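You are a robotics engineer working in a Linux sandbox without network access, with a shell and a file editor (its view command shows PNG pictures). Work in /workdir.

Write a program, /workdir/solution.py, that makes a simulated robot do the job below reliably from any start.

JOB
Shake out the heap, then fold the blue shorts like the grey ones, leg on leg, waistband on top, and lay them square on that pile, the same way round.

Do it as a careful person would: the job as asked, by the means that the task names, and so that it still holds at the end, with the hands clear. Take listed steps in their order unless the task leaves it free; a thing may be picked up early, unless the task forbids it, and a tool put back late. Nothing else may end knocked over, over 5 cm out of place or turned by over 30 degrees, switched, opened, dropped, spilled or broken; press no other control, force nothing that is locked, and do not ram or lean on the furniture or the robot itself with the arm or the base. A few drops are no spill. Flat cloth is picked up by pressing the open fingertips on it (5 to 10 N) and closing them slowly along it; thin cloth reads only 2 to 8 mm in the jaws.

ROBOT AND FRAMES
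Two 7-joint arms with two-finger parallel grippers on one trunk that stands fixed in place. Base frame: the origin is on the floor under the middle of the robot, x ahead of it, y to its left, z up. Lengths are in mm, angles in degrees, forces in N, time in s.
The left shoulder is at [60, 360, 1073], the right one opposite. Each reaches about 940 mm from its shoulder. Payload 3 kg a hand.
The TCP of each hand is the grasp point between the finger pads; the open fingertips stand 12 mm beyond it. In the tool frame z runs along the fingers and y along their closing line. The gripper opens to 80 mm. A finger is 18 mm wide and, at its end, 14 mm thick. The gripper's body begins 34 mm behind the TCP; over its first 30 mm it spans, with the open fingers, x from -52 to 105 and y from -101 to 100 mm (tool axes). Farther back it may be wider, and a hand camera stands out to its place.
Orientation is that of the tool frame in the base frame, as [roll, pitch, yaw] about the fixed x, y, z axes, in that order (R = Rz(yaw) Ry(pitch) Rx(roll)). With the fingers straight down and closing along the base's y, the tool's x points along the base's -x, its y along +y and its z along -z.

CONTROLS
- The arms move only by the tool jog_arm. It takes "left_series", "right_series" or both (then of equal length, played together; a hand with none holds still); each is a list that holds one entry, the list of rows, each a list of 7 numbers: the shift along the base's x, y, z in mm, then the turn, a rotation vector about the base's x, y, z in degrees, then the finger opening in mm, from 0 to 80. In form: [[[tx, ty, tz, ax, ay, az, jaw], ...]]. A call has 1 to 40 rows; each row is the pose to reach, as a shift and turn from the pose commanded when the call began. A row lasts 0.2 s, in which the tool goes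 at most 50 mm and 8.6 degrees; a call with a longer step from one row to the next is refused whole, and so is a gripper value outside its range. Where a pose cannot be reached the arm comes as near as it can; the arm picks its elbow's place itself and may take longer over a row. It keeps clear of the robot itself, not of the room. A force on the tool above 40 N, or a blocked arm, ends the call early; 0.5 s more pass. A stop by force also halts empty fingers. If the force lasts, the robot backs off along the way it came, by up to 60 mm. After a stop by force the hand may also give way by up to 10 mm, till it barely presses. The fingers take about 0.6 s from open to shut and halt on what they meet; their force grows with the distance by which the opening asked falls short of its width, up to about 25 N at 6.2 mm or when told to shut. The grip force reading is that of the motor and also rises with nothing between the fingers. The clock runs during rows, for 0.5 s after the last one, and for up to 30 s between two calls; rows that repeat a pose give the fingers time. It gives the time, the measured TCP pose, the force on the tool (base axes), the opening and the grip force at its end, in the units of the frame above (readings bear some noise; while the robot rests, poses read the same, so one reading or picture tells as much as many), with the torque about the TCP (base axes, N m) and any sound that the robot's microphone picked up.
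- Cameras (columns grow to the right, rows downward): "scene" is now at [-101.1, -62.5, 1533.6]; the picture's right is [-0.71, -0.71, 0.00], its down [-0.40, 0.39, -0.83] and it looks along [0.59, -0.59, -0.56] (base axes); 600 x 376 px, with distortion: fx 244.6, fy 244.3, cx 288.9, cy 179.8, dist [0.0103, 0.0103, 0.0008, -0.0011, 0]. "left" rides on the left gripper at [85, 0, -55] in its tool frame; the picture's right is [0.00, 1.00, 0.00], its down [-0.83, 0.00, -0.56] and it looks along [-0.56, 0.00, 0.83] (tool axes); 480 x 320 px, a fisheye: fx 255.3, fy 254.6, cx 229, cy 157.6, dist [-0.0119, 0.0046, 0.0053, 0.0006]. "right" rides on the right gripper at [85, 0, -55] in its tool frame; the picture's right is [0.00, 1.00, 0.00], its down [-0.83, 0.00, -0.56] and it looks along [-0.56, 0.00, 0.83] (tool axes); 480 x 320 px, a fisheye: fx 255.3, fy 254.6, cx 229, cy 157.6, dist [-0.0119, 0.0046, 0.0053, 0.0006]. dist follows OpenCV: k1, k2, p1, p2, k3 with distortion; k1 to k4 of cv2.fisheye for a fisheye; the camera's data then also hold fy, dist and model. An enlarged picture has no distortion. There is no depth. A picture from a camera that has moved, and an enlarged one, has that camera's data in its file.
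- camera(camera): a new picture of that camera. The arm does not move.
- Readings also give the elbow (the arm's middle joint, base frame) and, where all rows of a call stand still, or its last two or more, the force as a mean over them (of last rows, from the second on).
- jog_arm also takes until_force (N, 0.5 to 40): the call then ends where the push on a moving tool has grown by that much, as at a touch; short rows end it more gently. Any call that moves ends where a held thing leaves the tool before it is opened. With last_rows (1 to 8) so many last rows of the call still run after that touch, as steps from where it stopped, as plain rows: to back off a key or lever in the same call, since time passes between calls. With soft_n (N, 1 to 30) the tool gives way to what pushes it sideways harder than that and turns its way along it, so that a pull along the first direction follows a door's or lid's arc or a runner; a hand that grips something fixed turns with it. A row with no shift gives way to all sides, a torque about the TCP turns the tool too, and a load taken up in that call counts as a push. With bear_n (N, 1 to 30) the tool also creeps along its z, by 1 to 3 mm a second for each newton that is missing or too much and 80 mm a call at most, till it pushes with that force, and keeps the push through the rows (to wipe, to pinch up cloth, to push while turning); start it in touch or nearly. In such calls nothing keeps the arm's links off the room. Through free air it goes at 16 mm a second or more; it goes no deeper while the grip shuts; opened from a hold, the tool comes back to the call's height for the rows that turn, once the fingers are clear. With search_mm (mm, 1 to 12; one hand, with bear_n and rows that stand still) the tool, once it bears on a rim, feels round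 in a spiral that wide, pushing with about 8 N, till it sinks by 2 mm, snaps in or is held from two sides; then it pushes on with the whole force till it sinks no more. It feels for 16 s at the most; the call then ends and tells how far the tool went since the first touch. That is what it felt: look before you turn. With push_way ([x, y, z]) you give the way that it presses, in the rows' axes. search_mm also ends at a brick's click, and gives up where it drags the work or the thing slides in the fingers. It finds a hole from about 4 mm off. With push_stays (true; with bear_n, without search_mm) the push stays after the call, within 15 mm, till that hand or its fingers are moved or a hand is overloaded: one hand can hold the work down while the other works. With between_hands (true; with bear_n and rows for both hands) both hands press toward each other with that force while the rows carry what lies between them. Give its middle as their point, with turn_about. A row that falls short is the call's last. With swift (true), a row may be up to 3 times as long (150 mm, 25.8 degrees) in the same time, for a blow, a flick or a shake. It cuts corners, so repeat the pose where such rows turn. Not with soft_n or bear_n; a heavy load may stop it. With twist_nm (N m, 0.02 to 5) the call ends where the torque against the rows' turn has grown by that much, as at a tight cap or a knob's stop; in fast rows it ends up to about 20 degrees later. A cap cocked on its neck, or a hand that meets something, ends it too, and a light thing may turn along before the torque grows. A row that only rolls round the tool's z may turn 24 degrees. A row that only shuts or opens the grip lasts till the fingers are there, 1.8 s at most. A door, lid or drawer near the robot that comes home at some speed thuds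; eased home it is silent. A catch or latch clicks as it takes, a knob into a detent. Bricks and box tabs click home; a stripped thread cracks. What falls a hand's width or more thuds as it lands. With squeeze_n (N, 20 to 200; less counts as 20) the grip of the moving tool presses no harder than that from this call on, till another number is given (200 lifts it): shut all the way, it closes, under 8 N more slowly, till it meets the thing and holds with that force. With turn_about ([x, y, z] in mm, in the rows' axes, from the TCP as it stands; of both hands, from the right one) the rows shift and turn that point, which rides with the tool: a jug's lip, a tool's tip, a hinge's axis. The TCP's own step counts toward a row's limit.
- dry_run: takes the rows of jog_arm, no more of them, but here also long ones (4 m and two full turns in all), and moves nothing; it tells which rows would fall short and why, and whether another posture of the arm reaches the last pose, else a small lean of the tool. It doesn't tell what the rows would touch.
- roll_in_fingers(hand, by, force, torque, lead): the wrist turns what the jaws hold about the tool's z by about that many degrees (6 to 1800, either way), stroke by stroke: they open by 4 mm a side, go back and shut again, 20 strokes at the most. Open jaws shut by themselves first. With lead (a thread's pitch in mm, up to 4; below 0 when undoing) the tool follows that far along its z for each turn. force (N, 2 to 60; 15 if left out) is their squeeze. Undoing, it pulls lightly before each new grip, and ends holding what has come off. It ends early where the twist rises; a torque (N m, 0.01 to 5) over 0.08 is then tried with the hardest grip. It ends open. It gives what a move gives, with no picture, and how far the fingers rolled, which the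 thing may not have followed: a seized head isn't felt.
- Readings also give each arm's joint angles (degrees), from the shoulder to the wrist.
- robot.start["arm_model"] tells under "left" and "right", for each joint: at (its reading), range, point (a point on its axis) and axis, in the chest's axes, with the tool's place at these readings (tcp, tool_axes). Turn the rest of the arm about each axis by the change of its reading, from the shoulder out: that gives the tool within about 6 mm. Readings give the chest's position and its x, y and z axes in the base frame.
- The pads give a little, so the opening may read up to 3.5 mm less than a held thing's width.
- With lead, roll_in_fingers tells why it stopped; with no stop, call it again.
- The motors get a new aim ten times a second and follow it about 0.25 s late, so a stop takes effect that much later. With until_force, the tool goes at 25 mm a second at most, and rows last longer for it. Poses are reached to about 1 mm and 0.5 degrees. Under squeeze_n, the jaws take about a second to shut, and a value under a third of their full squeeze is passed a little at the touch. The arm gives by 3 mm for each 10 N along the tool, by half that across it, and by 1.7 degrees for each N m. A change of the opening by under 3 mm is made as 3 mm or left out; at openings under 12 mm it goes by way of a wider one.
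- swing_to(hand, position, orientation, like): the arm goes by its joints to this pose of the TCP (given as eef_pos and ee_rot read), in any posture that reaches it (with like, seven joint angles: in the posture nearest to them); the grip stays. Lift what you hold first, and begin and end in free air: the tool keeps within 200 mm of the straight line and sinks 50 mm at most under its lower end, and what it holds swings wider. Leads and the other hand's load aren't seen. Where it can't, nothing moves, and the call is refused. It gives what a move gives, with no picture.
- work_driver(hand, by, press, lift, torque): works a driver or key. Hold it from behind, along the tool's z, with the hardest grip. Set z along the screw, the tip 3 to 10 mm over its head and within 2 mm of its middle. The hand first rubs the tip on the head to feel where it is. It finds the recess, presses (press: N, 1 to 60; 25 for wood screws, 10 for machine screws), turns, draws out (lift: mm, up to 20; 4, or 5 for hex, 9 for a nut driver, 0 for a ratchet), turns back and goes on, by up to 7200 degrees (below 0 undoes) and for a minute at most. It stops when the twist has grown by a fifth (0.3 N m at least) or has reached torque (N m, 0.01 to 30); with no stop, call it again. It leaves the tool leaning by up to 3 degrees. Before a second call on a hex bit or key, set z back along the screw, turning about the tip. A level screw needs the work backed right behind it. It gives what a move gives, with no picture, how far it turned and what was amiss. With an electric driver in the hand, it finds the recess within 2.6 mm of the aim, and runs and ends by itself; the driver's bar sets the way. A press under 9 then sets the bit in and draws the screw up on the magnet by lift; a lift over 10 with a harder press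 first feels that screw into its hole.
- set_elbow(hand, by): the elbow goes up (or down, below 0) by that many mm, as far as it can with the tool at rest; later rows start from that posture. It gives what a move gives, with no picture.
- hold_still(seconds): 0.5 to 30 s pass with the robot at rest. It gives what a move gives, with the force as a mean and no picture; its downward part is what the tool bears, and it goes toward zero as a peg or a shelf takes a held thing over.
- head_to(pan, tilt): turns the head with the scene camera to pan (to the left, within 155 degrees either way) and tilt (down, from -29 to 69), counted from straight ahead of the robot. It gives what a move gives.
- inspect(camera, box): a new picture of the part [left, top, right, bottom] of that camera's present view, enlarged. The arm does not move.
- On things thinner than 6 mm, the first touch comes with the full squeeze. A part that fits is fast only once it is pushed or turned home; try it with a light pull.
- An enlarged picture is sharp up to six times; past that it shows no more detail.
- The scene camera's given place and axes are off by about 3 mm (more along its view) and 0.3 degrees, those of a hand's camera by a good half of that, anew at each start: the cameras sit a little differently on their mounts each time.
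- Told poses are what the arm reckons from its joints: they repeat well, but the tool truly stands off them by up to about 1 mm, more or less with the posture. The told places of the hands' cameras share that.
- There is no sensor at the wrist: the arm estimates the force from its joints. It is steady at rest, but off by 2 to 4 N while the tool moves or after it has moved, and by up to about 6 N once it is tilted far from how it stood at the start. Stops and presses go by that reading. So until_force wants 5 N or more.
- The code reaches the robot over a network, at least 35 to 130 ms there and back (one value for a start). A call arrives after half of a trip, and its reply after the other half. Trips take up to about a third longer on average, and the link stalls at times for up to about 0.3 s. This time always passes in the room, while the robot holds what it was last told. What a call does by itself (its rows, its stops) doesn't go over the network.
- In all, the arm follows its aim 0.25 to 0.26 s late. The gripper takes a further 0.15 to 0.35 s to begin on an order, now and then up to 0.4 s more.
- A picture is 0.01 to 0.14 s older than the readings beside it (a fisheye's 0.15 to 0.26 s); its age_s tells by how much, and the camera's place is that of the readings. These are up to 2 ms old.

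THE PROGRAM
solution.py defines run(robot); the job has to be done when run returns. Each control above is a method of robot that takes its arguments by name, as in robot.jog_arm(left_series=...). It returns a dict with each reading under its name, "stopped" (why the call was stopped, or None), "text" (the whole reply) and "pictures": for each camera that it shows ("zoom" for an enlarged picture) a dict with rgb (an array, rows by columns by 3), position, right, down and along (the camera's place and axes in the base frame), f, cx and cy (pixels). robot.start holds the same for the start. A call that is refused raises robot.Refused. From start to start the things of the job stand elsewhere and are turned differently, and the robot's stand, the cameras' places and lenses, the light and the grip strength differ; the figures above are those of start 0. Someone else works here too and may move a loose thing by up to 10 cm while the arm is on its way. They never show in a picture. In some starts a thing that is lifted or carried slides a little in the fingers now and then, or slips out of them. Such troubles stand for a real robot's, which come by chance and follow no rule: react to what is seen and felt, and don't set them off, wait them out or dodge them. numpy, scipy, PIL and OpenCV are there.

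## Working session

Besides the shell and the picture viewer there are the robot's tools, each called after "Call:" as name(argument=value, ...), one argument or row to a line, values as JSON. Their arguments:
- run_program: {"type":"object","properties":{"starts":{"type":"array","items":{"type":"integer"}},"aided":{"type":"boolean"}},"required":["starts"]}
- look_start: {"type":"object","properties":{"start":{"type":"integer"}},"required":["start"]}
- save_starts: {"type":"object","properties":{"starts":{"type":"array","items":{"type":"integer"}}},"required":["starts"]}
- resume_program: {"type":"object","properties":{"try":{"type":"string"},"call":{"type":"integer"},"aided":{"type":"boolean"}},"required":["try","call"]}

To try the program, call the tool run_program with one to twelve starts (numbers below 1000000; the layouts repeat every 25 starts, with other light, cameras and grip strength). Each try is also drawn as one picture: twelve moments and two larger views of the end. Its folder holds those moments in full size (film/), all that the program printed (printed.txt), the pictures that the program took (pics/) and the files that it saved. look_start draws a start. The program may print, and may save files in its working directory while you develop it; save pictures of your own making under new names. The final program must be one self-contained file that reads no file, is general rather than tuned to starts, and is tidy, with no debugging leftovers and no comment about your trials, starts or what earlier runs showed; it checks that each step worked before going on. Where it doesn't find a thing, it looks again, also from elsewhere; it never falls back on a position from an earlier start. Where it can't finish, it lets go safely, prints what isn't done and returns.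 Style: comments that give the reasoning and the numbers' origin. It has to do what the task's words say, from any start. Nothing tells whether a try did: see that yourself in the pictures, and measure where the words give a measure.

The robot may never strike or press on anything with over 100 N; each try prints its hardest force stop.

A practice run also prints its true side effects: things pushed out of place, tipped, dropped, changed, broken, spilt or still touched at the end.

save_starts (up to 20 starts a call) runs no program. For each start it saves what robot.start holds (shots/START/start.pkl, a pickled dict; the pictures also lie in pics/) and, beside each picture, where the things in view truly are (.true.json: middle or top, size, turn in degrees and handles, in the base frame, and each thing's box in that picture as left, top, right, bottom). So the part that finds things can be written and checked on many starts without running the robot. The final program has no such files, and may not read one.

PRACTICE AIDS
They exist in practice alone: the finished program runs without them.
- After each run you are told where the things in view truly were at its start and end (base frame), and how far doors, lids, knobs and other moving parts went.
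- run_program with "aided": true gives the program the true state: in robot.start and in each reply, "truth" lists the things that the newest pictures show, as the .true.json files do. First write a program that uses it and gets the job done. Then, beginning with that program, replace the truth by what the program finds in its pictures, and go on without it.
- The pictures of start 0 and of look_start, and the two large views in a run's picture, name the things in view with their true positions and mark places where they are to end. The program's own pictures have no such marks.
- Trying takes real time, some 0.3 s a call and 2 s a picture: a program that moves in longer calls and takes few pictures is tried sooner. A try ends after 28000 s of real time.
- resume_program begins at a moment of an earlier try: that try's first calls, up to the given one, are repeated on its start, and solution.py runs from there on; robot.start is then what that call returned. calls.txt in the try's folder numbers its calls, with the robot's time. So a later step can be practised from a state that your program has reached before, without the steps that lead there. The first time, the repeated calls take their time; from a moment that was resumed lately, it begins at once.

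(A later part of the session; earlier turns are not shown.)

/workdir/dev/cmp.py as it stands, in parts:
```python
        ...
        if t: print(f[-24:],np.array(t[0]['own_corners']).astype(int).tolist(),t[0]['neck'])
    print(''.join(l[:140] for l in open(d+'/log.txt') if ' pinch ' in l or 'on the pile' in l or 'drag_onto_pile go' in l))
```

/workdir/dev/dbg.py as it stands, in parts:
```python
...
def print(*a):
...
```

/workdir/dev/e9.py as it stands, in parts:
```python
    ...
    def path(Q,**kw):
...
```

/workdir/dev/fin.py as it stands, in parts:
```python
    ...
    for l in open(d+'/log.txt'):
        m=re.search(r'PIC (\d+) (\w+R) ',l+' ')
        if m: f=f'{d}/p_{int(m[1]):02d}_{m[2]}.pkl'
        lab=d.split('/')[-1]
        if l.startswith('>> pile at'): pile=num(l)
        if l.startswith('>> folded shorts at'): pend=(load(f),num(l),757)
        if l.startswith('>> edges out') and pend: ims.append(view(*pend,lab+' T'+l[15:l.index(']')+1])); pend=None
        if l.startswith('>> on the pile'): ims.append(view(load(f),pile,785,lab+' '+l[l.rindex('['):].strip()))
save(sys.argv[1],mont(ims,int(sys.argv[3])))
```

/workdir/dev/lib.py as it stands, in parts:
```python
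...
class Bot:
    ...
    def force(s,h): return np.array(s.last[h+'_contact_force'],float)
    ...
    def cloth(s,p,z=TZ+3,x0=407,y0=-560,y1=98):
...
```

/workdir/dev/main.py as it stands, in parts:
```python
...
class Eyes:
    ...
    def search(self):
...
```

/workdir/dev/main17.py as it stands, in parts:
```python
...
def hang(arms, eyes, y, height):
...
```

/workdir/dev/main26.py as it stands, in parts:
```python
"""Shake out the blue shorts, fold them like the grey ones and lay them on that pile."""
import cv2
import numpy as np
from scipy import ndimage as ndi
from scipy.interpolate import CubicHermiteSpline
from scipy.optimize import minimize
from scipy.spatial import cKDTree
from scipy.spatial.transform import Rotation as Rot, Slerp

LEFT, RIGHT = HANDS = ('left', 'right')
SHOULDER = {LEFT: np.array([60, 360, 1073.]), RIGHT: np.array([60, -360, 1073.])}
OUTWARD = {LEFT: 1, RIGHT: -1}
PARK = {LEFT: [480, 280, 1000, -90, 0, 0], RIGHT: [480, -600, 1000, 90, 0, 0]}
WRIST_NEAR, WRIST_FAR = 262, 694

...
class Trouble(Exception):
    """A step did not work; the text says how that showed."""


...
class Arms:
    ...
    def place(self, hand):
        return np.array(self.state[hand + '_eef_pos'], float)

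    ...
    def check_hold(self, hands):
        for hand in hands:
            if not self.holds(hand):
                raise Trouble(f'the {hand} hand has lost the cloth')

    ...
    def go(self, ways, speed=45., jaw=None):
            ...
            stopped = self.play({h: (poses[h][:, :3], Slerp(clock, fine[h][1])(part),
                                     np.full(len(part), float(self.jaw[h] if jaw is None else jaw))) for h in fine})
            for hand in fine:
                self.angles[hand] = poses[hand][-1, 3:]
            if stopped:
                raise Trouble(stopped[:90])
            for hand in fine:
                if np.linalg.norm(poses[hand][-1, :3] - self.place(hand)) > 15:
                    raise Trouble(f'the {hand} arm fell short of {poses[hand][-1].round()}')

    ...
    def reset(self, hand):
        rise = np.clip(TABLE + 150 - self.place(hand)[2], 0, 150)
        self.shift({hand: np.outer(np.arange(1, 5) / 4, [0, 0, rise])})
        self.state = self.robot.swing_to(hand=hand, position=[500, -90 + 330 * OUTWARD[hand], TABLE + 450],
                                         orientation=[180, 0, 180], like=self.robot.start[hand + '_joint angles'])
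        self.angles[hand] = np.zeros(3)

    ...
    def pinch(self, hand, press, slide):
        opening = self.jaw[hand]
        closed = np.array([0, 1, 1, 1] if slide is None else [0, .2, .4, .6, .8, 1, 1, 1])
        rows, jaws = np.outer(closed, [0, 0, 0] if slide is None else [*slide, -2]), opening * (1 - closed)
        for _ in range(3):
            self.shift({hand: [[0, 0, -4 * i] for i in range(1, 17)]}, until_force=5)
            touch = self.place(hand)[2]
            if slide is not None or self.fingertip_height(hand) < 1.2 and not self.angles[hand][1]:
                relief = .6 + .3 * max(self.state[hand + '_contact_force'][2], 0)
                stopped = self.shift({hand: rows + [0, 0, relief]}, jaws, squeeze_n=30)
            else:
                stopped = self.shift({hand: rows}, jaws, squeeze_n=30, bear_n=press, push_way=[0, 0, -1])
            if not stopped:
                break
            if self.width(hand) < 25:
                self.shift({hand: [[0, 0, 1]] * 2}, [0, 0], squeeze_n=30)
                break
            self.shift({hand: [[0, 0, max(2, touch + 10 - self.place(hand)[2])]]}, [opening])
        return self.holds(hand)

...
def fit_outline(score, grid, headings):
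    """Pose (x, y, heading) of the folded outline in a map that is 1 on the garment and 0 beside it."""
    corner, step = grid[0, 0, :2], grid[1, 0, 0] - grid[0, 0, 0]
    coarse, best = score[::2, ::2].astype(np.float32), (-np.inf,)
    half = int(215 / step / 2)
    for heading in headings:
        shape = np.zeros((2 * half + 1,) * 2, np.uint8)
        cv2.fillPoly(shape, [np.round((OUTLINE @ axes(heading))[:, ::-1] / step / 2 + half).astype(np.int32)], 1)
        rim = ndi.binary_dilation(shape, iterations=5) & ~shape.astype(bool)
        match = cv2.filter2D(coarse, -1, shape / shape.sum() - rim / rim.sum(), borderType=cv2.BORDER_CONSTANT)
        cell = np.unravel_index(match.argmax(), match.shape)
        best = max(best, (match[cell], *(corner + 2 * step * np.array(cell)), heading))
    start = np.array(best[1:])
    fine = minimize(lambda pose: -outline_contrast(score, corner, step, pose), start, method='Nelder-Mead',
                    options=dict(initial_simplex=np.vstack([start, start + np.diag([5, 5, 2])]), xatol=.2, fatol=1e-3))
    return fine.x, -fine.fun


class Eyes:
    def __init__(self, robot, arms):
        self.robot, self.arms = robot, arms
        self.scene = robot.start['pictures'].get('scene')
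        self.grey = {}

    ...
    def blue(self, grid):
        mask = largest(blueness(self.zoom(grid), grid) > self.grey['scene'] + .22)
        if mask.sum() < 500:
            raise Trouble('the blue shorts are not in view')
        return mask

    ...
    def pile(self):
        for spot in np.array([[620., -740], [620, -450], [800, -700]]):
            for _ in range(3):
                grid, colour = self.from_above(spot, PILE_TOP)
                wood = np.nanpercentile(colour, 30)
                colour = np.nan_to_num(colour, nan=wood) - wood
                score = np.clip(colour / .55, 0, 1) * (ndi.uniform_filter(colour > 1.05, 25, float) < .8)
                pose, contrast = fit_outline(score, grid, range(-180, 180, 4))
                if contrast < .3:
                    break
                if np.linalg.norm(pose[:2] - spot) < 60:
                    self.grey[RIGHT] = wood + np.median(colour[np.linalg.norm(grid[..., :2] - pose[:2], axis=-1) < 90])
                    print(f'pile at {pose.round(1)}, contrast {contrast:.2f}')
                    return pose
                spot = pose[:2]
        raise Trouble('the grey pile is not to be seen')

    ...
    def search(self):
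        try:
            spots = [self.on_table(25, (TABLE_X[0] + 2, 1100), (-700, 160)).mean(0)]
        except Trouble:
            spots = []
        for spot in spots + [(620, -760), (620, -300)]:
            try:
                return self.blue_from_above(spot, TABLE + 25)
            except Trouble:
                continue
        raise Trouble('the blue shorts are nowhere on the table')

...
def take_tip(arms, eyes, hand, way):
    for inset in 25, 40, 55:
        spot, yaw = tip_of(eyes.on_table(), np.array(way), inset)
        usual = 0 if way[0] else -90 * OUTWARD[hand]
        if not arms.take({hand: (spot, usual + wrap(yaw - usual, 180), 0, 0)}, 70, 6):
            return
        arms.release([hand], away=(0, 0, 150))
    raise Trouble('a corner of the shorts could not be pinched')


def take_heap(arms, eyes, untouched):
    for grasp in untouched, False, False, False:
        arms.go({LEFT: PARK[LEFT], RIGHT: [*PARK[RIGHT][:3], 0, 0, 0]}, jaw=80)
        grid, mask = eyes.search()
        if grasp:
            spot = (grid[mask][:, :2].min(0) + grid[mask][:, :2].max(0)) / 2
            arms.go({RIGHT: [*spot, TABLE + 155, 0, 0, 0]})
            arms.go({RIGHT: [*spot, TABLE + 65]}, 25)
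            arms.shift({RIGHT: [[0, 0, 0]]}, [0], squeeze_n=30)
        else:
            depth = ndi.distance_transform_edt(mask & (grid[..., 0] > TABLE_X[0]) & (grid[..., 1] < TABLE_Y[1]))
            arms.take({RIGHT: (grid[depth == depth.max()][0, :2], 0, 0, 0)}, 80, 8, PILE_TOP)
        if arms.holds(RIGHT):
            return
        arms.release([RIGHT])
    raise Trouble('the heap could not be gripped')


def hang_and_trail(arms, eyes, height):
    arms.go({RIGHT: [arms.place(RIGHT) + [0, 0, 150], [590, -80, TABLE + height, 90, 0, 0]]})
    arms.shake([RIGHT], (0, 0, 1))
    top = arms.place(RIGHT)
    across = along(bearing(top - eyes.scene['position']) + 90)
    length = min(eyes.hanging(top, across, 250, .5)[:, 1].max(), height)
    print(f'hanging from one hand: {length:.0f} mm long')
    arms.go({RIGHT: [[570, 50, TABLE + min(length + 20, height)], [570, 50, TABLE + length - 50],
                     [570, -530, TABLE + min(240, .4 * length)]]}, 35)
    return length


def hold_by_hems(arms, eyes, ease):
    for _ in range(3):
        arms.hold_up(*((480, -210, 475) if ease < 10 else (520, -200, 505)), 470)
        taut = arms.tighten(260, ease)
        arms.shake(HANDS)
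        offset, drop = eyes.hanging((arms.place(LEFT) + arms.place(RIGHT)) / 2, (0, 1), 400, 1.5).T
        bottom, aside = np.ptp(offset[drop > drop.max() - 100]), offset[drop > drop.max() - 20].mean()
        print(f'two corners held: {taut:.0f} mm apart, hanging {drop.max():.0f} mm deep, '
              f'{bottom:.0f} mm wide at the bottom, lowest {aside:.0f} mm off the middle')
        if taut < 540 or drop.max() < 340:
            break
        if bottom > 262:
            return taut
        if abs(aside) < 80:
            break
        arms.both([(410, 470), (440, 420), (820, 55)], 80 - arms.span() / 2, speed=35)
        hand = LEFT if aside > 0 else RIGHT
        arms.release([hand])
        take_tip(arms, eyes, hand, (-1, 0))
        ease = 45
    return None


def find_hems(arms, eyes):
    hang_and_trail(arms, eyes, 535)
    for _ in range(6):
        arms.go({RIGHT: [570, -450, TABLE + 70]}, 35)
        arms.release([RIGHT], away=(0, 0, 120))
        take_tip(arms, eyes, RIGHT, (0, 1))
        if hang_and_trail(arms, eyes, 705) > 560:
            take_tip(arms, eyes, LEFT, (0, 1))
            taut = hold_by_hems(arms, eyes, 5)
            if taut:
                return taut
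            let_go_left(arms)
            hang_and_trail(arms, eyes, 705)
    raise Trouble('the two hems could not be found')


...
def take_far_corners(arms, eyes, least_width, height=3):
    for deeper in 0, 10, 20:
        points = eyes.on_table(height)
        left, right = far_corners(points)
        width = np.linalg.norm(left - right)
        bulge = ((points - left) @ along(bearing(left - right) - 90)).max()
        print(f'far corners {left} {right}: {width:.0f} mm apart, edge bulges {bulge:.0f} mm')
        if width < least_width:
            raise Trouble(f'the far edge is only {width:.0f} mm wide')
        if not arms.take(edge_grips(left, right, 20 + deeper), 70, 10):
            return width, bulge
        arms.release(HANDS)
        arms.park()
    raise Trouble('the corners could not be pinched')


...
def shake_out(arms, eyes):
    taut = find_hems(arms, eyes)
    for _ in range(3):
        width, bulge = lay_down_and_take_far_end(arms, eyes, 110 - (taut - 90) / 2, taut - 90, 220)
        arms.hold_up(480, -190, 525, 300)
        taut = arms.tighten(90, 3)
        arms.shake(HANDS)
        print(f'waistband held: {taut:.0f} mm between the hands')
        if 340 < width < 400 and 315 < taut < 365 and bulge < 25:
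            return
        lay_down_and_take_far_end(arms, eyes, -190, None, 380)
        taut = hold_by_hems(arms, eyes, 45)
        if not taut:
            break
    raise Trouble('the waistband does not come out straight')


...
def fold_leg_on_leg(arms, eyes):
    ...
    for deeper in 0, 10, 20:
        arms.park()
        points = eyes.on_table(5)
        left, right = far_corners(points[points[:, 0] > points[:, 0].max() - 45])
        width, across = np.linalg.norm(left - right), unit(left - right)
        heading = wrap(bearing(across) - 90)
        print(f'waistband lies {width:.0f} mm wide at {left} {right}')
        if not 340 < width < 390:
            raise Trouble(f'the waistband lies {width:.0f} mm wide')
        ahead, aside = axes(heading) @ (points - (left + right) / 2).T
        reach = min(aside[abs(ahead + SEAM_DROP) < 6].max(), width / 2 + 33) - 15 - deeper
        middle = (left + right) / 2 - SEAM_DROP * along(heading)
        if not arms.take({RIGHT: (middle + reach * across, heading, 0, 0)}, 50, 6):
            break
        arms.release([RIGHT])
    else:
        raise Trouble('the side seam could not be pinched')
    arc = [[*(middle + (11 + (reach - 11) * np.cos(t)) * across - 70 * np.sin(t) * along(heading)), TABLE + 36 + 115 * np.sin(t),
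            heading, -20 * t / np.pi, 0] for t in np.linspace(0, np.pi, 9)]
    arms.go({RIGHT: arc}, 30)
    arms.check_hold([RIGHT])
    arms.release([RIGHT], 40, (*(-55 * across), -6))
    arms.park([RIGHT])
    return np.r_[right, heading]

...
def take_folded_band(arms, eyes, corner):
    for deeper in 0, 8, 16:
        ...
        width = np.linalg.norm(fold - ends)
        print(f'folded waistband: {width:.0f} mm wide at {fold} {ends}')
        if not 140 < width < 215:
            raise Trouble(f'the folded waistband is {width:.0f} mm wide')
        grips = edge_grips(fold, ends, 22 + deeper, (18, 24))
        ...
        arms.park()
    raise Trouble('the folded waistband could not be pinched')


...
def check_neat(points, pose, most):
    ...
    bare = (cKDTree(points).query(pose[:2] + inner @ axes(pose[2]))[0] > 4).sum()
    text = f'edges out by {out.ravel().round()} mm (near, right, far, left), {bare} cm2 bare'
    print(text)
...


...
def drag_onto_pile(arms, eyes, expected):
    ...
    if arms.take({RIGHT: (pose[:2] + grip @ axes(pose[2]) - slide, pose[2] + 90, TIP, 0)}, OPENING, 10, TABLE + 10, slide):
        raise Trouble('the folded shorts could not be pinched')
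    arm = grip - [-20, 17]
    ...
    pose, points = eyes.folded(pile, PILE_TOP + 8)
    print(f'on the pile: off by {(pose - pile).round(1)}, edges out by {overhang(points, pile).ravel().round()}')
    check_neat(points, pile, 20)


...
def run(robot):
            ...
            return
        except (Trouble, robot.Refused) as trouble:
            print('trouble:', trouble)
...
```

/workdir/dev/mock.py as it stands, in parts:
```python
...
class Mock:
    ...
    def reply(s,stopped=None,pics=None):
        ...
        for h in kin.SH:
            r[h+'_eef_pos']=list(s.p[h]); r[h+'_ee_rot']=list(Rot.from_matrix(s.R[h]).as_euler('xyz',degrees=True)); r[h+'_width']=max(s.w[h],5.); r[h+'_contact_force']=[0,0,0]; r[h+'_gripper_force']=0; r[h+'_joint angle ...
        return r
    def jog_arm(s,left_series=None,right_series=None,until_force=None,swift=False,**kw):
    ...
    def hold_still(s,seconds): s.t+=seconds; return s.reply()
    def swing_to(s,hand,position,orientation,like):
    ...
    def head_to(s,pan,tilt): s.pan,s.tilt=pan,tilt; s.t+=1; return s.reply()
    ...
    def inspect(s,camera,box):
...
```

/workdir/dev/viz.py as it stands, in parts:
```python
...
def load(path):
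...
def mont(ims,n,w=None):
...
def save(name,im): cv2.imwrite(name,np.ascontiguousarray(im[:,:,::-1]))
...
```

```bash
cd /workdir; python3 - <<'E'
import sys,re,glob
sys.path.insert(0,'dev')
from viz import *
import main
ims=[]
num=lambda s:np.array([float(x) for x in s[s.index('[')+1:s.index(']')].split()])
for d in sorted(glob.glob('runs/025*')):
    for l in open(d+'/log.txt'):
        m=re.search(r'PIC (\d+) (\w+R) ',l+' ')
        if m: f=f'{d}/p_{int(m[1]):02d}_{m[2]}.pkl'
        if l.startswith('>> pile at'): pile=num(l); pf=f
        if l.startswith('>> on the pile'):
            p=load(f); ims.append(p['rgb']); print(f,pile)
save('v1.png',mont(ims,2))
E
```

```text
runs/025_start2/p_18_dragontopileR.pkl [ 627.  -786.     7.9]
runs/025_start6/p_18_dragontopileR.pkl [ 603.9 -778.3   14.1]
runs/025_start7/p_19_dragontopileR.pkl [ 689.3 -688.1   12.6]
runs/025_start9/p_23_dragontopileR.pkl [ 606.6 -804.5   12.6]
```

View /workdir/v1.png

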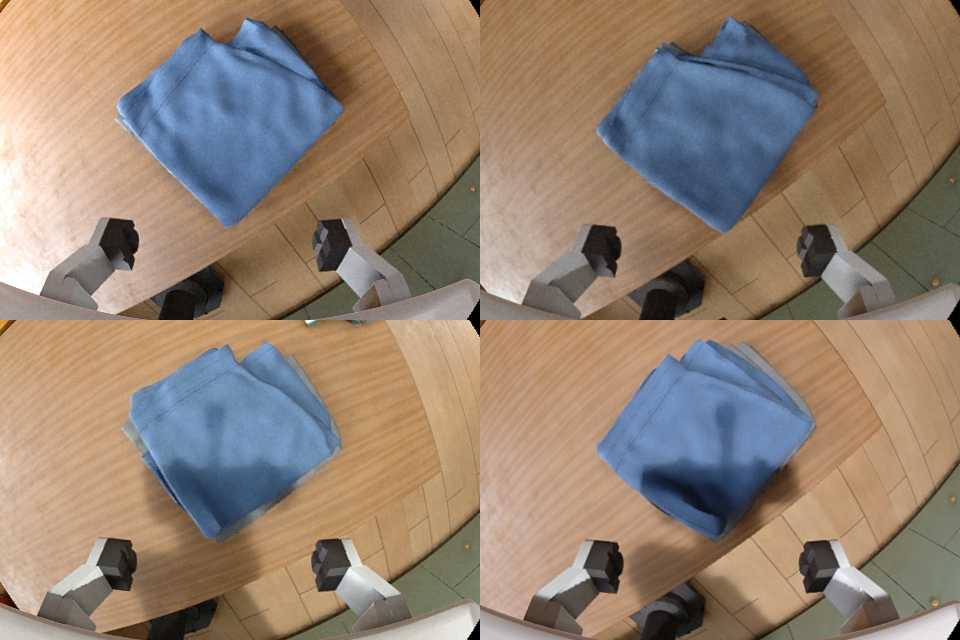

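```bash
cd /workdir; cp dev/main.py dev/main31.py; cat > dev/main.py <<'EOF'
"""Shake out the blue shorts, fold them like the grey ones and lay them on that pile.

Cloth that hangs shows its corners, so the heap is hung up by one corner after another
until both hands hold the waistband. The shorts are then laid out, folded leg on leg,
folded across with the waistband on top, and towed onto the pile by the right hand, the
only one that reaches it. Each step is checked in a picture or by the jaws' opening; if
one fails, the shorts are put down and the job begins again.

Lengths are in mm and angles in degrees, in the base frame. A hand's pose is
[x, y, z, yaw, tip, lean] (see frame). The pose of folded shorts is [x, y, heading], the
heading pointing from the cross fold to the waistband. "Far" is away from the robot.
Spread out, the shorts measure 370 along the waistband, 570 from one outer hem corner to
the other and 475 from waistband to hem; the limits in the checks derive from these.
"""
import cv2
import numpy as np
from scipy import ndimage as ndi
from scipy.interpolate import CubicHermiteSpline
from scipy.optimize import minimize
from scipy.spatial import cKDTree
from scipy.spatial.transform import Rotation as Rot, Slerp

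LEFT, RIGHT = HANDS = ('left', 'right')
OUTWARD = {LEFT: 1, RIGHT: -1}
SHOULDER = {LEFT: np.array([60, 360, 1073.]), RIGHT: np.array([60, -360, 1073.])}
# The wrist's distance from the shoulder at the elbow's two limits (from the arm model).
WRIST_NEAR, WRIST_FAR = 262, 694
# Here the hands hide nothing of the work place from the head camera.
PARK = {LEFT: [480, 280, 1000, -90, 0, 0], RIGHT: [480, -600, 1000, 90, 0, 0]}

# The table that the trunk is fixed at, and the pile of two folded pairs, 16 mm each.
TABLE, TABLE_X, TABLE_Y = 745., (405, 1185), (-1075, 100)
PILE_TOP = TABLE + 32
# A folded grey pair from above, as (towards the waistband, to the left). The notch is where
# the leg, which is wider than the waistband, shows from underneath.
OUTLINE = np.array([(-131, 140), (131, 140), (131, -44), (69, -65), (66, -140), (-95, -140), (-131, -122)], float)
# How far the blue edges may stand out from that outline, as [[near, right], [far, left]].
# The task allows 25 mm off the edges and 15 sticking out; OUTLINE lies 6 mm inside the pile's
# rounded rim, and on the right, where the pile's hem corner is, 15 mm.
LEAST_OUT, MOST_OUT = np.array([[-12, 4], [-12, -12]]), np.array([[21, 30], [19, 17]])
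# Length and width of the folded shorts: within the task's 25 mm of the pile's 274 x 300.
SIZE, SIZE_SLACK = np.array([274, 303]), np.array([20, 13])

# Middle of the cross fold and its heading: both arms reach the whole fold there, and the
# folded shorts have room on the table to be towed off to the right.
FOLD_LINE, FOLD_HEADING = np.array([491., -158.]), 30
# No new beginning after this many seconds; one pass takes about 330.
LAST_BEGINNING = 800


class Trouble(Exception):
    """A step did not work; the text says how that showed."""


# ---------------------------------------------------------------- geometry

def unit(v):
    return np.asarray(v, float) / np.linalg.norm(v)


def bearing(v):
    return float(np.degrees(np.arctan2(v[1], v[0])))


def along(angle):
    return np.array([np.cos(np.radians(angle)), np.sin(np.radians(angle))])


def axes(angle):
    """Rows: ahead and to the left, for that heading."""
    return np.array([along(angle), along(angle + 90)])


def wrap(angle, period=360.):
    return (angle + period / 2) % period - period / 2


def frame(angles):
    """Tool orientations for rows of (yaw, tip, lean).

    With all at zero the fingers point down and close along y. Tip lowers one finger; lean
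    turns the tool about the closing line, so that both fingertips stay level.
    """
    a = np.atleast_2d(angles).astype(float)
    return (Rot.from_euler('z', a[:, :1], degrees=True) * Rot.from_euler('y', 180, degrees=True)
            * Rot.from_euler('XY', a[:, 1:] * [1, -1], degrees=True))


def wrist_distance(hand, place, fingers):
    """Shoulder to wrist, which is 207 mm behind the TCP and 88 off its axis (arm model)."""
    centre = place - 207 * fingers - SHOULDER[hand]
    ahead = (centre * fingers).sum(-1)
    return np.hypot(ahead, np.linalg.norm(centre - ahead[..., None] * fingers, axis=-1) - 88)


def reachable_turns(hand, poses):
    """The poses' orientations, leaned from or to the shoulder no more than the reach demands."""
    turns, places = frame(poses[:, 3:]), poses[:, :3]
    fingers = turns.apply([0, 0, 1])
    out = (places - SHOULDER[hand]) * [1, 1, 0]
    axis = np.cross(out / np.linalg.norm(out, axis=1)[:, None], [0, 0, 1])
    way = np.where(wrist_distance(hand, places, fingers) < WRIST_NEAR, -1, 1)
    lean = (way[:, None] * np.radians(np.arange(0, 70, .25)))[..., None]
    leaned = (fingers[:, None] * np.cos(lean) + np.cross(axis, fingers)[:, None] * np.sin(lean)
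              + (axis * (axis * fingers).sum(1)[:, None])[:, None] * (1 - np.cos(lean)))
    reach = wrist_distance(hand, places[:, None], leaned)
    # Where no lean is enough, a small price on leaning keeps the choice from jumping.
    lack = np.maximum(reach - WRIST_FAR, WRIST_NEAR - reach).clip(0) + 25 * abs(lean[..., 0]) * (reach > WRIST_FAR)
    return Rot.from_rotvec(axis * lean[np.arange(len(poses)), lack.argmin(1)]) * turns


def pinch_lean(hand, spot, yaw, tip, least):
    """The least lean with which the hand reaches a spot on the table.

    Beyond 21 degrees one way the hand's camera would touch the table, beyond 37 the other
    way its body.
    """
    place = np.array([*spot, TABLE + 14])
    leans = np.arange(least, 22.) if least or along(yaw) @ (place - SHOULDER[hand])[:2] > 0 else -np.arange(38.)
    fingers = frame(np.c_[np.full_like(leans, yaw), np.full_like(leans, tip), leans]).apply([0, 0, 1])
    reach = wrist_distance(hand, place, fingers)
    if reach.min() > WRIST_FAR + 12:
        raise Trouble(f"the cloth at {np.round(spot)} is out of the {hand} hand's reach")
    return leans[np.maximum(reach, WRIST_FAR - 2).argmin()]


# ---------------------------------------------------------------- arms

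class Arms:
    """Moves the hands by absolute poses and keeps the latest readings."""

    def __init__(self, robot):
        self.robot, self.state = robot, robot.start
        self.jaw = {h: 0. if self.width(h) < 15 else min(80., round(self.width(h))) for h in HANDS}
        # Yaw is counted on without wrapping, so that a wrist never winds itself to its stop.
        self.angles = {h: np.array([wrap(bearing(-self.turn(h).apply([1, 0, 0])) + 45 * OUTWARD[h])
                                    - 45 * OUTWARD[h], 0, 0]) for h in HANDS}

    def place(self, hand):
        return np.array(self.state[hand + '_eef_pos'], float)

    def turn(self, hand):
        return Rot.from_euler('xyz', self.state[hand + '_ee_rot'], degrees=True)

    def width(self, hand):
        return self.state[hand + '_width']

    def span(self):
        return float(np.linalg.norm(self.place(LEFT) - self.place(RIGHT)))

    def holds(self, hand):
        """Empty jaws shut to zero; cloth keeps them 2 mm or more apart."""
        return self.jaw[hand] == 0 and self.width(hand) > .8

    def check_hold(self, hands):
        for hand in hands:
            if not self.holds(hand):
                raise Trouble(f'the {hand} hand has lost the cloth')

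    def play(self, tracks, **options):
        """One jog_arm call through each hand's (places, turns, jaws); returns why it stopped."""
        series = {}
        for hand, (places, turns, jaws) in tracks.items():
            rows = np.c_[places - self.place(hand), (turns * self.turn(hand).inv()).as_rotvec(degrees=True), jaws]
            series[hand + '_series'] = [rows.tolist()]
            self.jaw[hand] = jaws[-1]
        self.state = self.robot.jog_arm(**series, **options)
        return self.state['stopped']

    def shift(self, offsets, jaws=None, **options):
        """Rows of offsets from where each hand is, without turning."""
        return self.play({h: (self.place(h) + np.array(o, float), Rot.concatenate([self.turn(h)] * len(o)),
                              np.full(len(o), self.jaw[h]) if jaws is None else np.array(jaws, float))
                          for h, o in offsets.items()}, **options)

    def go(self, ways, speed=45., jaw=None):
        """Move each hand to a pose, or through a list of them, at that many mm a row.

        What a pose leaves out at its end stays as it was. Two hands pass their poses together.
        """
        fine = {}
        for hand, way in ways.items():
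            knots = [np.r_[self.place(hand), self.angles[hand]]]
            for point in [way] if np.isscalar(way[0]) else way:
                knots.append(np.r_[point, knots[-1][len(point):]])
            t = np.linspace(0, len(knots) - 1, 20 * len(knots) - 19)
            poses = np.stack([np.interp(t, np.arange(len(knots)), c) for c in np.transpose(knots)], 1)
            turns = reachable_turns(hand, poses)
            start_error = (self.turn(hand) * turns[0].inv()).as_rotvec()
            fine[hand] = poses, Rot.from_rotvec(np.outer((1 - t).clip(0), start_error)) * turns
        # Rows are timed by length or by turn (8.6 degrees at most), with a soft start and stop.
        needs = [np.maximum(np.linalg.norm(np.diff(poses[:, :3], axis=0), axis=1) / speed,
                            np.degrees((turns[1:] * turns[:-1].inv()).magnitude()) / 8.2)
                 for poses, turns in fine.values()]
        clock = np.r_[0, np.cumsum(np.max(needs, 0) + 1e-6)]
        count = int(np.ceil(clock[-1]))
        steps = np.r_[.35, .7, np.ones(count - 2), .7, .35] if count > 2 else np.ones(count)
        times = np.minimum(np.cumsum(steps) / steps.sum() * clock[-1], clock[-1])
        for first in range(0, len(times), 39):
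            part = times[max(first - 1, 0):first + 39]
            poses = {h: np.stack([np.interp(part, clock, c) for c in fine[h][0].T], 1) for h in fine}
            stopped = self.play({h: (poses[h][:, :3], Slerp(clock, fine[h][1])(part),
                                     np.full(len(part), float(self.jaw[h] if jaw is None else jaw))) for h in fine})
            for hand in fine:
                self.angles[hand] = poses[hand][-1, 3:]
            if stopped:
                raise Trouble(stopped)
            for hand in fine:
                if np.linalg.norm(poses[hand][-1, :3] - self.place(hand)) > 15:
                    raise Trouble(f'the {hand} arm fell short of {poses[hand][-1].round()}')

    def both(self, points, middle=None, span=None, speed=45.):
        """Carry the cloth in both hands, abreast about y = middle, through (x, height) points."""
        middle = (self.place(LEFT)[1] + self.place(RIGHT)[1]) / 2 if middle is None else middle
        span = self.span() if span is None else span
        self.go({h: [[x, middle + OUTWARD[h] * span / 2, TABLE + z] for x, z in points] for h in HANDS}, speed)
        self.check_hold(HANDS)

    def park(self, hands=HANDS):
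        self.go({h: [[*self.place(h)[:2], max(self.place(h)[2], TABLE + 130)], PARK[h]] for h in hands}, jaw=80)

    def reset(self, hand):
        """Lift the hand off the table and bring the arm back to an easy posture."""
        rise = np.clip(TABLE + 150 - self.place(hand)[2], 0, 150)
        self.shift({hand: np.outer(np.arange(1, 5) / 4, [0, 0, rise])})
        self.state = self.robot.swing_to(hand=hand, position=[500, -90 + 330 * OUTWARD[hand], TABLE + 450],
                                         orientation=[180, 0, 180], like=self.robot.start[hand + '_joint angles'])
        self.angles[hand] = np.zeros(3)

    def fingertip_height(self, hand):
        """Of the lowest fingertip corner over the table (18 wide, 14 thick, 12 beyond the TCP)."""
        half = self.width(hand) / 2 + 14
        corners = self.turn(hand).apply([[x, y, 12] for x in (-9, 9) for y in (-half, half)])
        return self.place(hand)[2] + corners[:, 2].min() - TABLE

    def firm_up(self, hand):
        """Tell whether the hand holds cloth, and see that it does so with the full 20 to 25 N.

        Jaws that halted on soft cloth stay halted with little force. Only an order to open a
        hair and to shut again sets them going anew.
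        """
        for _ in range(3):
            if self.holds(hand) and self.state[hand + '_gripper_force'] < 17:
                self.shift({hand: [[0, 0, 0]] * 3}, [min(self.width(hand), 70) + 3, 0, 0], squeeze_n=200)
        return self.holds(hand)

    def pinch(self, hand, press, slide):
        """Feel down to the cloth and close along it; with slide, move by that while closing."""
        opening = self.jaw[hand]
        closed = np.array([0, 1, 1, 1] if slide is None else [0, .2, .4, .6, .8, 1, 1, 1])
        rows, jaws = np.outer(closed, [0, 0, 0] if slide is None else [*slide, -2]), opening * (1 - closed)
        for _ in range(3):
            self.shift({hand: [[0, 0, -4 * i] for i in range(1, 17)]}, until_force=5)
            touch = self.place(hand)[2]
            if slide is not None or self.fingertip_height(hand) < 1.2 and not self.angles[hand][1]:
                # A finger pressed on bare wood would jam: take back the arm's give, 0.3 mm a newton.
                relief = .6 + .3 * max(self.state[hand + '_contact_force'][2], 0)
                stopped = self.shift({hand: rows + [0, 0, relief]}, jaws, squeeze_n=30)
            else:
                stopped = self.shift({hand: rows}, jaws, squeeze_n=30, bear_n=press, push_way=[0, 0, -1])
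            if not stopped:
                break
            # A stop by force halts the fingers too: finish if they are nearly shut, else begin again.
            if self.width(hand) < 25:
                self.shift({hand: [[0, 0, 1]] * 2}, [0, 0], squeeze_n=30)
                break
            self.shift({hand: [[0, 0, max(2, touch + 10 - self.place(hand)[2])]]}, [opening])
        return self.firm_up(hand)

    def take(self, grips, opening, press, ground=TABLE, slide=None):
        """Pinch at grips[hand] = (spot, yaw, tip, least lean); tells whether all hands hold."""
        ways = {}
        for hand, (spot, yaw, tip, least) in grips.items():
            angles = [yaw, tip, pinch_lean(hand, spot, yaw, tip, least)]
            ways[hand] = [[*self.place(hand)[:2], max(self.place(hand)[2], ground + 100)],
                          [*spot, ground + 110, *angles], [*spot, ground + 36, *angles]]
        self.go(ways, jaw=opening)
        return all(self.pinch(hand, press, slide) for hand in grips)

    def release(self, hands, opening=80, away=(0, 0, 100)):
        self.shift({h: [[0, 0, 0]] for h in hands}, [opening])
        self.go({h: self.place(h) + away for h in hands})

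    def shake(self, hands, way=(.5, 0, .85)):
        """Two swift strokes of 80 mm; poses are doubled, since swift rows cut corners."""
        self.go({h: self.place(h) + np.multiply(way, 40) for h in hands})
        offsets = [np.multiply(way, a) for a in (0, -80, -80, 0, 0, -80, -80, -40, -40)]
        self.shift({h: offsets for h in hands}, swift=True)
        self.check_hold(hands)

    def tighten(self, most, ease):
        """Part the hands till the cloth pulls; returns their distance then, which tells what they hold."""
        self.shift({h: [[0, OUTWARD[h] * 5 * i, 0] for i in range(1, most // 10 + 1)] for h in HANDS}, until_force=6)
        taut = self.span()
        self.check_hold(HANDS)
        self.shift({h: [[0, -OUTWARD[h] * ease, 0]] for h in HANDS})
        return taut

    def hold_up(self, x, middle, height, span):
        """Lift what both hands hold and turn it square to the robot, never stretching it."""
        gap = (self.place(LEFT) - self.place(RIGHT))[:2]
        span = min(span, np.linalg.norm(gap) - 10)
        self.go({h: [[*(self.place(h)[:2] - OUTWARD[h] * .03 * gap), max(self.place(h)[2], TABLE + 130)],
                     [x, middle + OUTWARD[h] * span / 2, TABLE + height,
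                      self.angles[h][0] + wrap(90 - bearing(gap)), 0, max(self.angles[h][2], 0)]] for h in HANDS})
        self.check_hold(HANDS)


# ---------------------------------------------------------------- eyes

def project(picture, points):
    """Pixels of base-frame points, by OpenCV's lens models."""
    offset = np.asarray(points, float) - picture['position']
    x, y, z = (offset @ np.array(picture[k]) for k in ('right', 'down', 'along'))
    k = picture.get('dist')
    if picture.get('model') == 'fisheye':
        radius = np.hypot(x, y) + 1e-9
        angle = np.arctan2(radius, z)
        scale = angle * np.polyval([*k[::-1], 1], angle ** 2) / radius
        u, v = x * scale, y * scale
    else:
        u, v = x / np.maximum(z, 1e-3), y / np.maximum(z, 1e-3)
        if k is not None and len(k) == 5:
            r2 = u * u + v * v
            gain = np.polyval([k[4], k[1], k[0], 1], r2)
            u, v = (u * gain + 2 * k[2] * u * v + k[3] * (r2 + 2 * u * u),
                    v * gain + k[2] * (r2 + 2 * v * v) + 2 * k[3] * u * v)
    return np.stack([picture['f'] * u + picture['cx'], picture.get('fy', picture['f']) * v + picture['cy']], -1)


def blueness(picture, points):
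    """log(blue / red) at a grid of points.

    Shade leaves it alone and a colour cast only adds a constant, so differences hold in any
    light: grey cloth is about 0.65 above the wood, and blue cloth 0.5 or more above the grey.
    """
    pixels = np.clip(project(picture, points), -1e4, 1e4).astype(np.float32)
    rgb = cv2.GaussianBlur(picture['rgb'].astype(np.float32), (0, 0), .8) + 3
    return cv2.remap(np.log(rgb[..., 2] / rgb[..., 0]), pixels[..., 0], pixels[..., 1], cv2.INTER_LINEAR,
                     borderValue=np.nan)


def blue_patch(colour, grey):
    """The largest patch that is clearly bluer than the grey cloth."""
    labels, _ = ndi.label(ndi.binary_opening(colour > grey + .22))
    sizes = np.bincount(labels.ravel())[1:]
    if sizes.max(initial=0) < 500:
        raise Trouble('the blue shorts are not in view')
    return ndi.binary_fill_holes(labels == 1 + sizes.argmax())


def plane(xs, ys, z, step=2.):
    x, y = np.meshgrid(np.arange(*xs, step), np.arange(*ys, step), indexing='ij')
    return np.stack([x, y, np.full_like(x, z)], -1)


def tip_of(points, way, inset):
    """A spot that far inside the cloth's farthest tip along way, and the tip's bearing."""
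    reach = points @ way
    tip = points[reach > reach.max() - 6].mean(0)
    inward = unit(points[np.linalg.norm(points - tip, axis=1) < 60].mean(0) - tip)
    return tip + inset * inward, bearing(-inward)


def far_corners(points):
    """The two ends of the far edge: the extremes 35 degrees to either side of its normal."""
    heading = 0.
    for depth in 120, 70, 70:
        ahead = points @ along(heading)
        far = points[ahead > ahead.max() - depth]
        left, right = (far[(far @ along(heading + turn)).argmax()] for turn in (35, -35))
        heading = np.clip(wrap(bearing(left - right) - 90), -35, 35)
    return left, right


def outline_contrast(score, corner, step, pose):
    """Mean score in a 12 mm strip inside OUTLINE at that pose, less that outside it."""
    edges = np.roll(OUTLINE, -1, 0) - OUTLINE
    total = 0.
    for start, edge in zip(OUTLINE, edges):
        normal = unit([edge[1], -edge[0]])
        line = start + np.arange(2, np.linalg.norm(edge), 4)[:, None] * unit(edge)
        for depth in np.arange(-11, 12, 2):
            cells = ((line + depth * normal) @ axes(pose[2]) + pose[:2] - corner) / step
            total += np.sign(depth) * ndi.map_coordinates(score, cells.T, order=1).sum()
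    return total / (6 * np.linalg.norm(edges, axis=1).sum() / 4)


def fit_outline(score, grid, headings):
    """Pose and contrast of OUTLINE in a map that is 1 on the garment and 0 beside it."""
    corner, step = grid[0, 0, :2], grid[1, 0, 0] - grid[0, 0, 0]
    coarse, best = score[::2, ::2].astype(np.float32), (-np.inf,)
    half = int(215 / step / 2)
    for heading in headings:
        shape = np.zeros((2 * half + 1,) * 2, np.uint8)
        cv2.fillPoly(shape, [np.round((OUTLINE @ axes(heading))[:, ::-1] / step / 2 + half).astype(np.int32)], 1)
        rim = ndi.binary_dilation(shape, iterations=5) & ~shape.astype(bool)
        match = cv2.filter2D(coarse, -1, shape / shape.sum() - rim / rim.sum(), borderType=cv2.BORDER_CONSTANT)
        cell = np.unravel_index(match.argmax(), match.shape)
        best = max(best, (match[cell], *(corner + 2 * step * np.array(cell)), heading))
    start = np.array(best[1:])
    fine = minimize(lambda pose: -outline_contrast(score, corner, step, pose), start, method='Nelder-Mead',
                    options=dict(initial_simplex=np.vstack([start, start + np.diag([5, 5, 2])]), xatol=.2, fatol=1e-3))
    return fine.x, -fine.fun


class Eyes:
    """There is no depth, so pictures are read on a plane that the cloth is known to lie or hang in."""

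    def __init__(self, robot, arms):
        """Turn the head to the work place and learn the grey pile's colour in this light."""
        self.robot, self.arms = robot, arms
        arms.state = robot.head_to(pan=-15, tilt=42)
        self.scene = robot.camera(camera='scene')['pictures']['scene']
        colour = blueness(self.scene, plane(TABLE_X, TABLE_Y, TABLE, 4))
        wood = np.nanpercentile(colour, 30)
        self.grey = {'scene': np.median(colour[(colour > wood + .45) & (colour < wood + .9)])}

    def blue(self, grid):
        """The shorts' mask on a grid of points, from an enlarged picture of the head camera."""
        pixels = project(self.scene, grid.reshape(-1, 3))
        box = np.clip([pixels.min(0), pixels.max(0)], 0, self.scene['rgb'].shape[1::-1])
        picture = self.robot.inspect(camera='scene', box=box.astype(int).ravel().tolist())['pictures']['zoom']
        return blue_patch(blueness(picture, grid), self.grey['scene'])

    def on_table(self, height=3, xs=(TABLE_X[0] + 2, 1000), ys=(-650, 160)):
        """Points (x, y) of the shorts where they lie that high on the table."""
        grid = plane(xs, ys, TABLE + height)
        return grid[self.blue(grid)][:, :2]

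    def hanging(self, top, across, half_width, settle):
        """Points (offset along across, drop) of the shorts where they hang from the point top."""
        self.arms.state = self.robot.hold_still(seconds=settle)
        drop, offset = np.meshgrid(np.arange(0, top[2] - TABLE + 60, 3), np.arange(-half_width, half_width, 3.),
                                   indexing='ij')
        mask = self.blue(top + offset[..., None] * [*across, 0] - drop[..., None] * [0, 0, 1])
        return np.c_[offset[mask], drop[mask]]

    def from_above(self, spot, height):
        """A grid round the spot and its blueness, from the right hand's camera 440 mm over it.

        The camera looks 34 degrees off the fingers; a lean of 24 makes that nearly straight
        down, where an error in height does no harm, and keeps the fingers off the grid's middle.
        """
        yaw = bearing(spot - SHOULDER[RIGHT][:2]) + 180
        camera = frame([yaw, 0, -24]).apply([85, 0, -55])[0]
        lifted = [*self.arms.place(RIGHT)[:2], max(self.arms.place(RIGHT)[2], TABLE + 150)]
        self.arms.go({RIGHT: [lifted, [*(np.r_[spot, TABLE + 440] - camera), yaw, 0, -24]]}, jaw=80)
        picture = self.robot.camera(camera=RIGHT)['pictures'][RIGHT]
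        grid = plane((max(spot[0] - 300, TABLE_X[0] - 20), spot[0] + 300), (spot[1] - 330, spot[1] + 330), height)
        return grid, blueness(picture, grid)

    def blue_from_above(self, spot, height):
        grid, colour = self.from_above(np.array(spot, float), height)
        return grid, colour, blue_patch(colour, self.grey.get(RIGHT, np.nanpercentile(colour, 30) + .65))

    def heap(self):
        """Grid and mask of the shorts from above: where the head sees them, else anywhere in reach."""
        try:
            spots = [self.on_table(25, (TABLE_X[0] + 2, 1100), (-700, 160)).mean(0)]
        except Trouble:
            spots = []
        for spot in spots + [(620, -760), (620, -300)]:
            try:
                grid, _, mask = self.blue_from_above(spot, TABLE + 25)
                return grid, mask
            except Trouble:
                continue
        raise Trouble('the blue shorts are nowhere on the table')

    def pile(self):
        """The pile's pose. Three views cover the right arm's reach; the last is taken right over it."""
        for spot in np.array([[620., -740], [620, -450], [800, -700]]):
            for _ in range(3):
                grid, colour = self.from_above(spot, PILE_TOP)
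                wood = np.nanpercentile(colour, 30)
                colour = np.nan_to_num(colour, nan=wood) - wood
                score = np.clip(colour / .55, 0, 1) * (ndi.uniform_filter(colour > 1.05, 25, float) < .8)
                pose, contrast = fit_outline(score, grid, range(-180, 180, 4))
                if contrast < .3:
                    break
                if np.linalg.norm(pose[:2] - spot) < 60:
                    self.grey[RIGHT] = wood + np.median(colour[np.linalg.norm(grid[..., :2] - pose[:2], axis=-1) < 90])
                    return pose
                spot = pose[:2]
        raise Trouble('the grey pile is not to be seen')

    def folded(self, expected, height):
        """Pose and points of the folded shorts, which lie within 32 degrees of the expected heading."""
        grid, _, mask = self.blue_from_above(expected[:2], height)
        pose, _ = fit_outline(mask.astype(float), grid, expected[2] + np.arange(-32, 33, 4))
        points = grid[mask][:, :2]
        pose[:2] += np.diff(overhang(points, pose), axis=0)[0] / 2 @ axes(pose[2])
        return pose, points

    def on_pile(self, pile):
        """Points of the shorts on the pile, and the cm2 of grey that show 25 to 50 mm beside them."""
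        grid, colour, mask = self.blue_from_above(pile[:2], PILE_TOP + 8)
        gap = ndi.distance_transform_edt(~mask, sampling=2)
        beside = (gap > 25) & (gap < 50) & (grid[..., 0] > TABLE_X[0] + 20)
        return grid[mask][:, :2], .04 * (abs(colour[beside] - self.grey[RIGHT]) < .12).sum()


def overhang(points, pose):
    """How far the points stand out from OUTLINE at that pose: [[near, right], [far, left]]."""
    low, high = np.percentile((points - pose[:2]) @ axes(pose[2]).T, [.1, 99.9], axis=0)
    return np.array([OUTLINE.min(0) - low, high - OUTLINE.max(0)])


def bare_area(points, pose):
    """The cm2 of OUTLINE at that pose, 20 mm clear of its rim and notch, that the points leave bare."""
    inner = np.array([(u, v) for u in range(-110, 111, 10) for v in range(-110, 121, 10) if u < 45 or v > -25])
    return (cKDTree(points).query(pose[:2] + inner @ axes(pose[2]))[0] > 4).sum()


# ---------------------------------------------------------------- shaking out

def take_heap(arms, eyes, untouched):
    """The right hand takes the shorts anywhere: the tall heap with a plain grasp, else with a pinch."""
    for grasp in untouched, False, False, False:
        arms.go({LEFT: PARK[LEFT], RIGHT: [*PARK[RIGHT][:3], 0, 0, 0]}, jaw=80)
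        grid, mask = eyes.heap()
        if grasp:
            spot = (grid[mask][:, :2].min(0) + grid[mask][:, :2].max(0)) / 2
            arms.go({RIGHT: [*spot, TABLE + 155, 0, 0, 0]})
            arms.go({RIGHT: [*spot, TABLE + 65]}, 25)
            arms.shift({RIGHT: [[0, 0, 0]]}, [0], squeeze_n=30)
        else:
            depth = ndi.distance_transform_edt(mask & (grid[..., 0] > TABLE_X[0]) & (grid[..., 1] < TABLE_Y[1]))
            spot = grid[depth == depth.max()][0, :2]
            arms.take({RIGHT: (spot, bearing(spot - SHOULDER[RIGHT][:2]), 0, 0)}, 80, 8, PILE_TOP)
        if arms.firm_up(RIGHT):
            return
        arms.release([RIGHT])
    raise Trouble('the heap could not be gripped')


def take_tip(arms, eyes, hand, way):
    """Pinch the corner that lies farthest along way, deeper in at each miss."""
    for inset in 25, 40, 55:
        spot, yaw = tip_of(eyes.on_table(), np.array(way), inset)
        usual = 0 if way[0] else -90 * OUTWARD[hand]
        if arms.take({hand: (spot, usual + wrap(yaw - usual, 180), 0, 0)}, 70, 6):
            return
        arms.release([hand], away=(0, 0, 150))
    raise Trouble('a corner of the shorts could not be pinched')


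def hang_and_trail(arms, eyes, height):
    """Shake the shorts in the right hand and return how long they hang.

    The lowest point is a corner. It is set down first and trailed to the right, so that it
    lies still, as the leftmost tip, when a hand comes for it.
    """
    arms.go({RIGHT: [arms.place(RIGHT) + [0, 0, 150], [590, -80, TABLE + height, 90, 0, 0]]})
    arms.shake([RIGHT], (0, 0, 1))
    top = arms.place(RIGHT)
    across = along(bearing(top - eyes.scene['position']) + 90)
    length = min(eyes.hanging(top, across, 250, .5)[:, 1].max(), height)
    print(f'hanging from one hand: {length:.0f} mm long')
    arms.go({RIGHT: [[570, 50, TABLE + min(length + 20, height)], [570, 50, TABLE + length - 50],
                     [570, -530, TABLE + min(240, .4 * length)]]}, 35)
    return length


def hold_by_hems(arms, eyes, ease):
    """Shake the shorts by two corners; returns the hands' distance if these are the outer hem corners.

    Those are over 540 mm apart, and under them the waistband hangs as a broad lower edge. From
    the ends of a diagonal the shorts hang in a point instead, off the middle: that point is a hem
    corner, and the hand nearer to it changes over. Anything else returns None.
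    """
    for _ in range(3):
        arms.hold_up(*((480, -210, 475) if ease < 10 else (520, -200, 505)), 470)
        taut = arms.tighten(260, ease)
        arms.shake(HANDS)
        offset, drop = eyes.hanging((arms.place(LEFT) + arms.place(RIGHT)) / 2, (0, 1), 400, 1.5).T
        bottom, aside = np.ptp(offset[drop > drop.max() - 100]), offset[drop > drop.max() - 20].mean()
        print(f'two corners held: {taut:.0f} mm apart, hanging {drop.max():.0f} mm deep, '
              f'{bottom:.0f} mm wide at the bottom, lowest {aside:.0f} mm off the middle')
        if taut < 540 or drop.max() < 340:
            break
        if bottom > 262:
            return taut
        if abs(aside) < 80:
            break
        arms.both([(410, 470), (440, 420), (820, 55)], 80 - arms.span() / 2, speed=35)
        hand = LEFT if aside > 0 else RIGHT
        arms.release([hand])
        take_tip(arms, eyes, hand, (-1, 0))
        # Slack between the hem corners lets the legs hang apart instead of pulling them into a rope.
        ease = 45
    return None


def find_hems(arms, eyes):
    """Go from one lowest corner to the next till both hands hold the outer hem corners."""
    hang_and_trail(arms, eyes, 535)
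    for _ in range(6):
        arms.go({RIGHT: [570, -450, TABLE + 70]}, 35)
        arms.release([RIGHT], away=(0, 0, 120))
        take_tip(arms, eyes, RIGHT, (0, 1))
        # From an outer corner, untangled, the shorts hang nearly their diagonal of 660 mm.
        if hang_and_trail(arms, eyes, 705) > 560:
            take_tip(arms, eyes, LEFT, (0, 1))
            taut = hold_by_hems(arms, eyes, 5)
            if taut:
                return taut
            arms.both([(540, 540)], -100, min(arms.span(), 320))
            arms.release([LEFT], away=(0, 100, 0))
            arms.park([LEFT])
            hang_and_trail(arms, eyes, 705)
    raise Trouble('the two hems could not be found')


def edge_grips(left, right, inset, aside=(18, 18), lean=0):
    """Pinches just inside two far corners, closing across the edge.

    The inner finger is tipped 4 degrees down, so that it, and not the one on the wood, bears the push.
    """
    across = unit(left - right)
    heading = wrap(bearing(across) - 90)
    return {hand: (corner - inset * along(heading) - OUTWARD[hand] * side * across,
                   heading - 90 * OUTWARD[hand], 4 * OUTWARD[hand], lean)
            for hand, corner, side in zip(HANDS, (left, right), aside)}


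def take_far_corners(arms, eyes, least_width):
    """Pinch both ends of the far edge; returns its length and how far it bulges."""
    for deeper in 0, 10, 20:
        points = eyes.on_table()
        left, right = far_corners(points)
        width = np.linalg.norm(left - right)
        bulge = ((points - left) @ along(bearing(left - right) - 90)).max()
        print(f'far edge: {width:.0f} mm wide, bulging by {bulge:.0f} mm')
        if width < least_width:
            raise Trouble(f'the far edge is only {width:.0f} mm wide')
        if arms.take(edge_grips(left, right, 20 + deeper), 70, 10):
            return width, bulge
        arms.release(HANDS)
        arms.park()
    raise Trouble('the corners could not be pinched')


def change_ends(arms, eyes, middle, span, least_width):
    """Set the hanging edge down far away, draw the shorts flat towards the robot and take that edge.

    The hands finally turn back over the cloth, so that the near end doesn't fall off the table.
    """
    arms.both([(765, 480), (700, 405), (545, 315), (430, 205), (470, 130), (545, 55)], middle, span, 35)
    arms.release(HANDS)
    arms.park()
    return take_far_corners(arms, eyes, least_width)


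def shake_out(arms, eyes):
    """Ends with the shorts hanging open from the two corners of the waistband."""
    taut = find_hems(arms, eyes)
    for _ in range(3):
        width, bulge = change_ends(arms, eyes, 110 - (taut - 90) / 2, taut - 90, 220)
        # Over 480 mm it is the hems. The waistband gives its 370 less the two insets of 18.
        if width < 480:
            arms.hold_up(480, -190, 525, 300)
            taut = arms.tighten(90, 3)
            arms.shake(HANDS)
            print(f'waistband held: {taut:.0f} mm between the hands')
            if 340 < width < 400 and 315 < taut < 365 and bulge < 25:
                return
            change_ends(arms, eyes, -190, None, 380)
        taut = hold_by_hems(arms, eyes, 45)
        if not taut:
            break
    raise Trouble('the waistband does not come out straight')


# ---------------------------------------------------------------- folding

def fold_leg_on_leg(arms, eyes):
    """Lay the shorts out and turn the left half onto the right; returns the band's right corner and heading."""
    # The legs go over the table's near edge first, and the shorts are drawn up over it: the
    # weight of what still hangs keeps them taut, and the waistband ends well within reach.
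    arms.both([(800, 480), (770, 390), (600, 310), (375, 120), (355, 45)], -190, speed=35)
    arms.both([(335, 200), (320, 310)], -125, speed=35)
    arms.both([(395, 285), (460, 242), (548, 168), (618, 78), (645, 28)], speed=30)
    arms.release(HANDS, 50, (20, 0, 90))
    # A grip on the side seam 78 mm under the waistband's top takes both band and leg along.
    seam_drop = 78
    for deeper in 0, 10, 20:
        arms.park()
        points = eyes.on_table(5)
        left, right = far_corners(points[points[:, 0] > points[:, 0].max() - 45])
        width, across = np.linalg.norm(left - right), unit(left - right)
        heading = wrap(bearing(across) - 90)
        print(f'laid out: the waistband is {width:.0f} mm wide')
        if not 340 < width < 390:
            raise Trouble(f'the waistband lies {width:.0f} mm wide')
        ahead, aside = axes(heading) @ (points - (left + right) / 2).T
        reach = min(aside[abs(ahead + seam_drop) < 6].max(), width / 2 + 33) - 15 - deeper
        middle = (left + right) / 2 - seam_drop * along(heading)
        if arms.take({RIGHT: (middle + reach * across, heading, 0, 0)}, 50, 6):
            break
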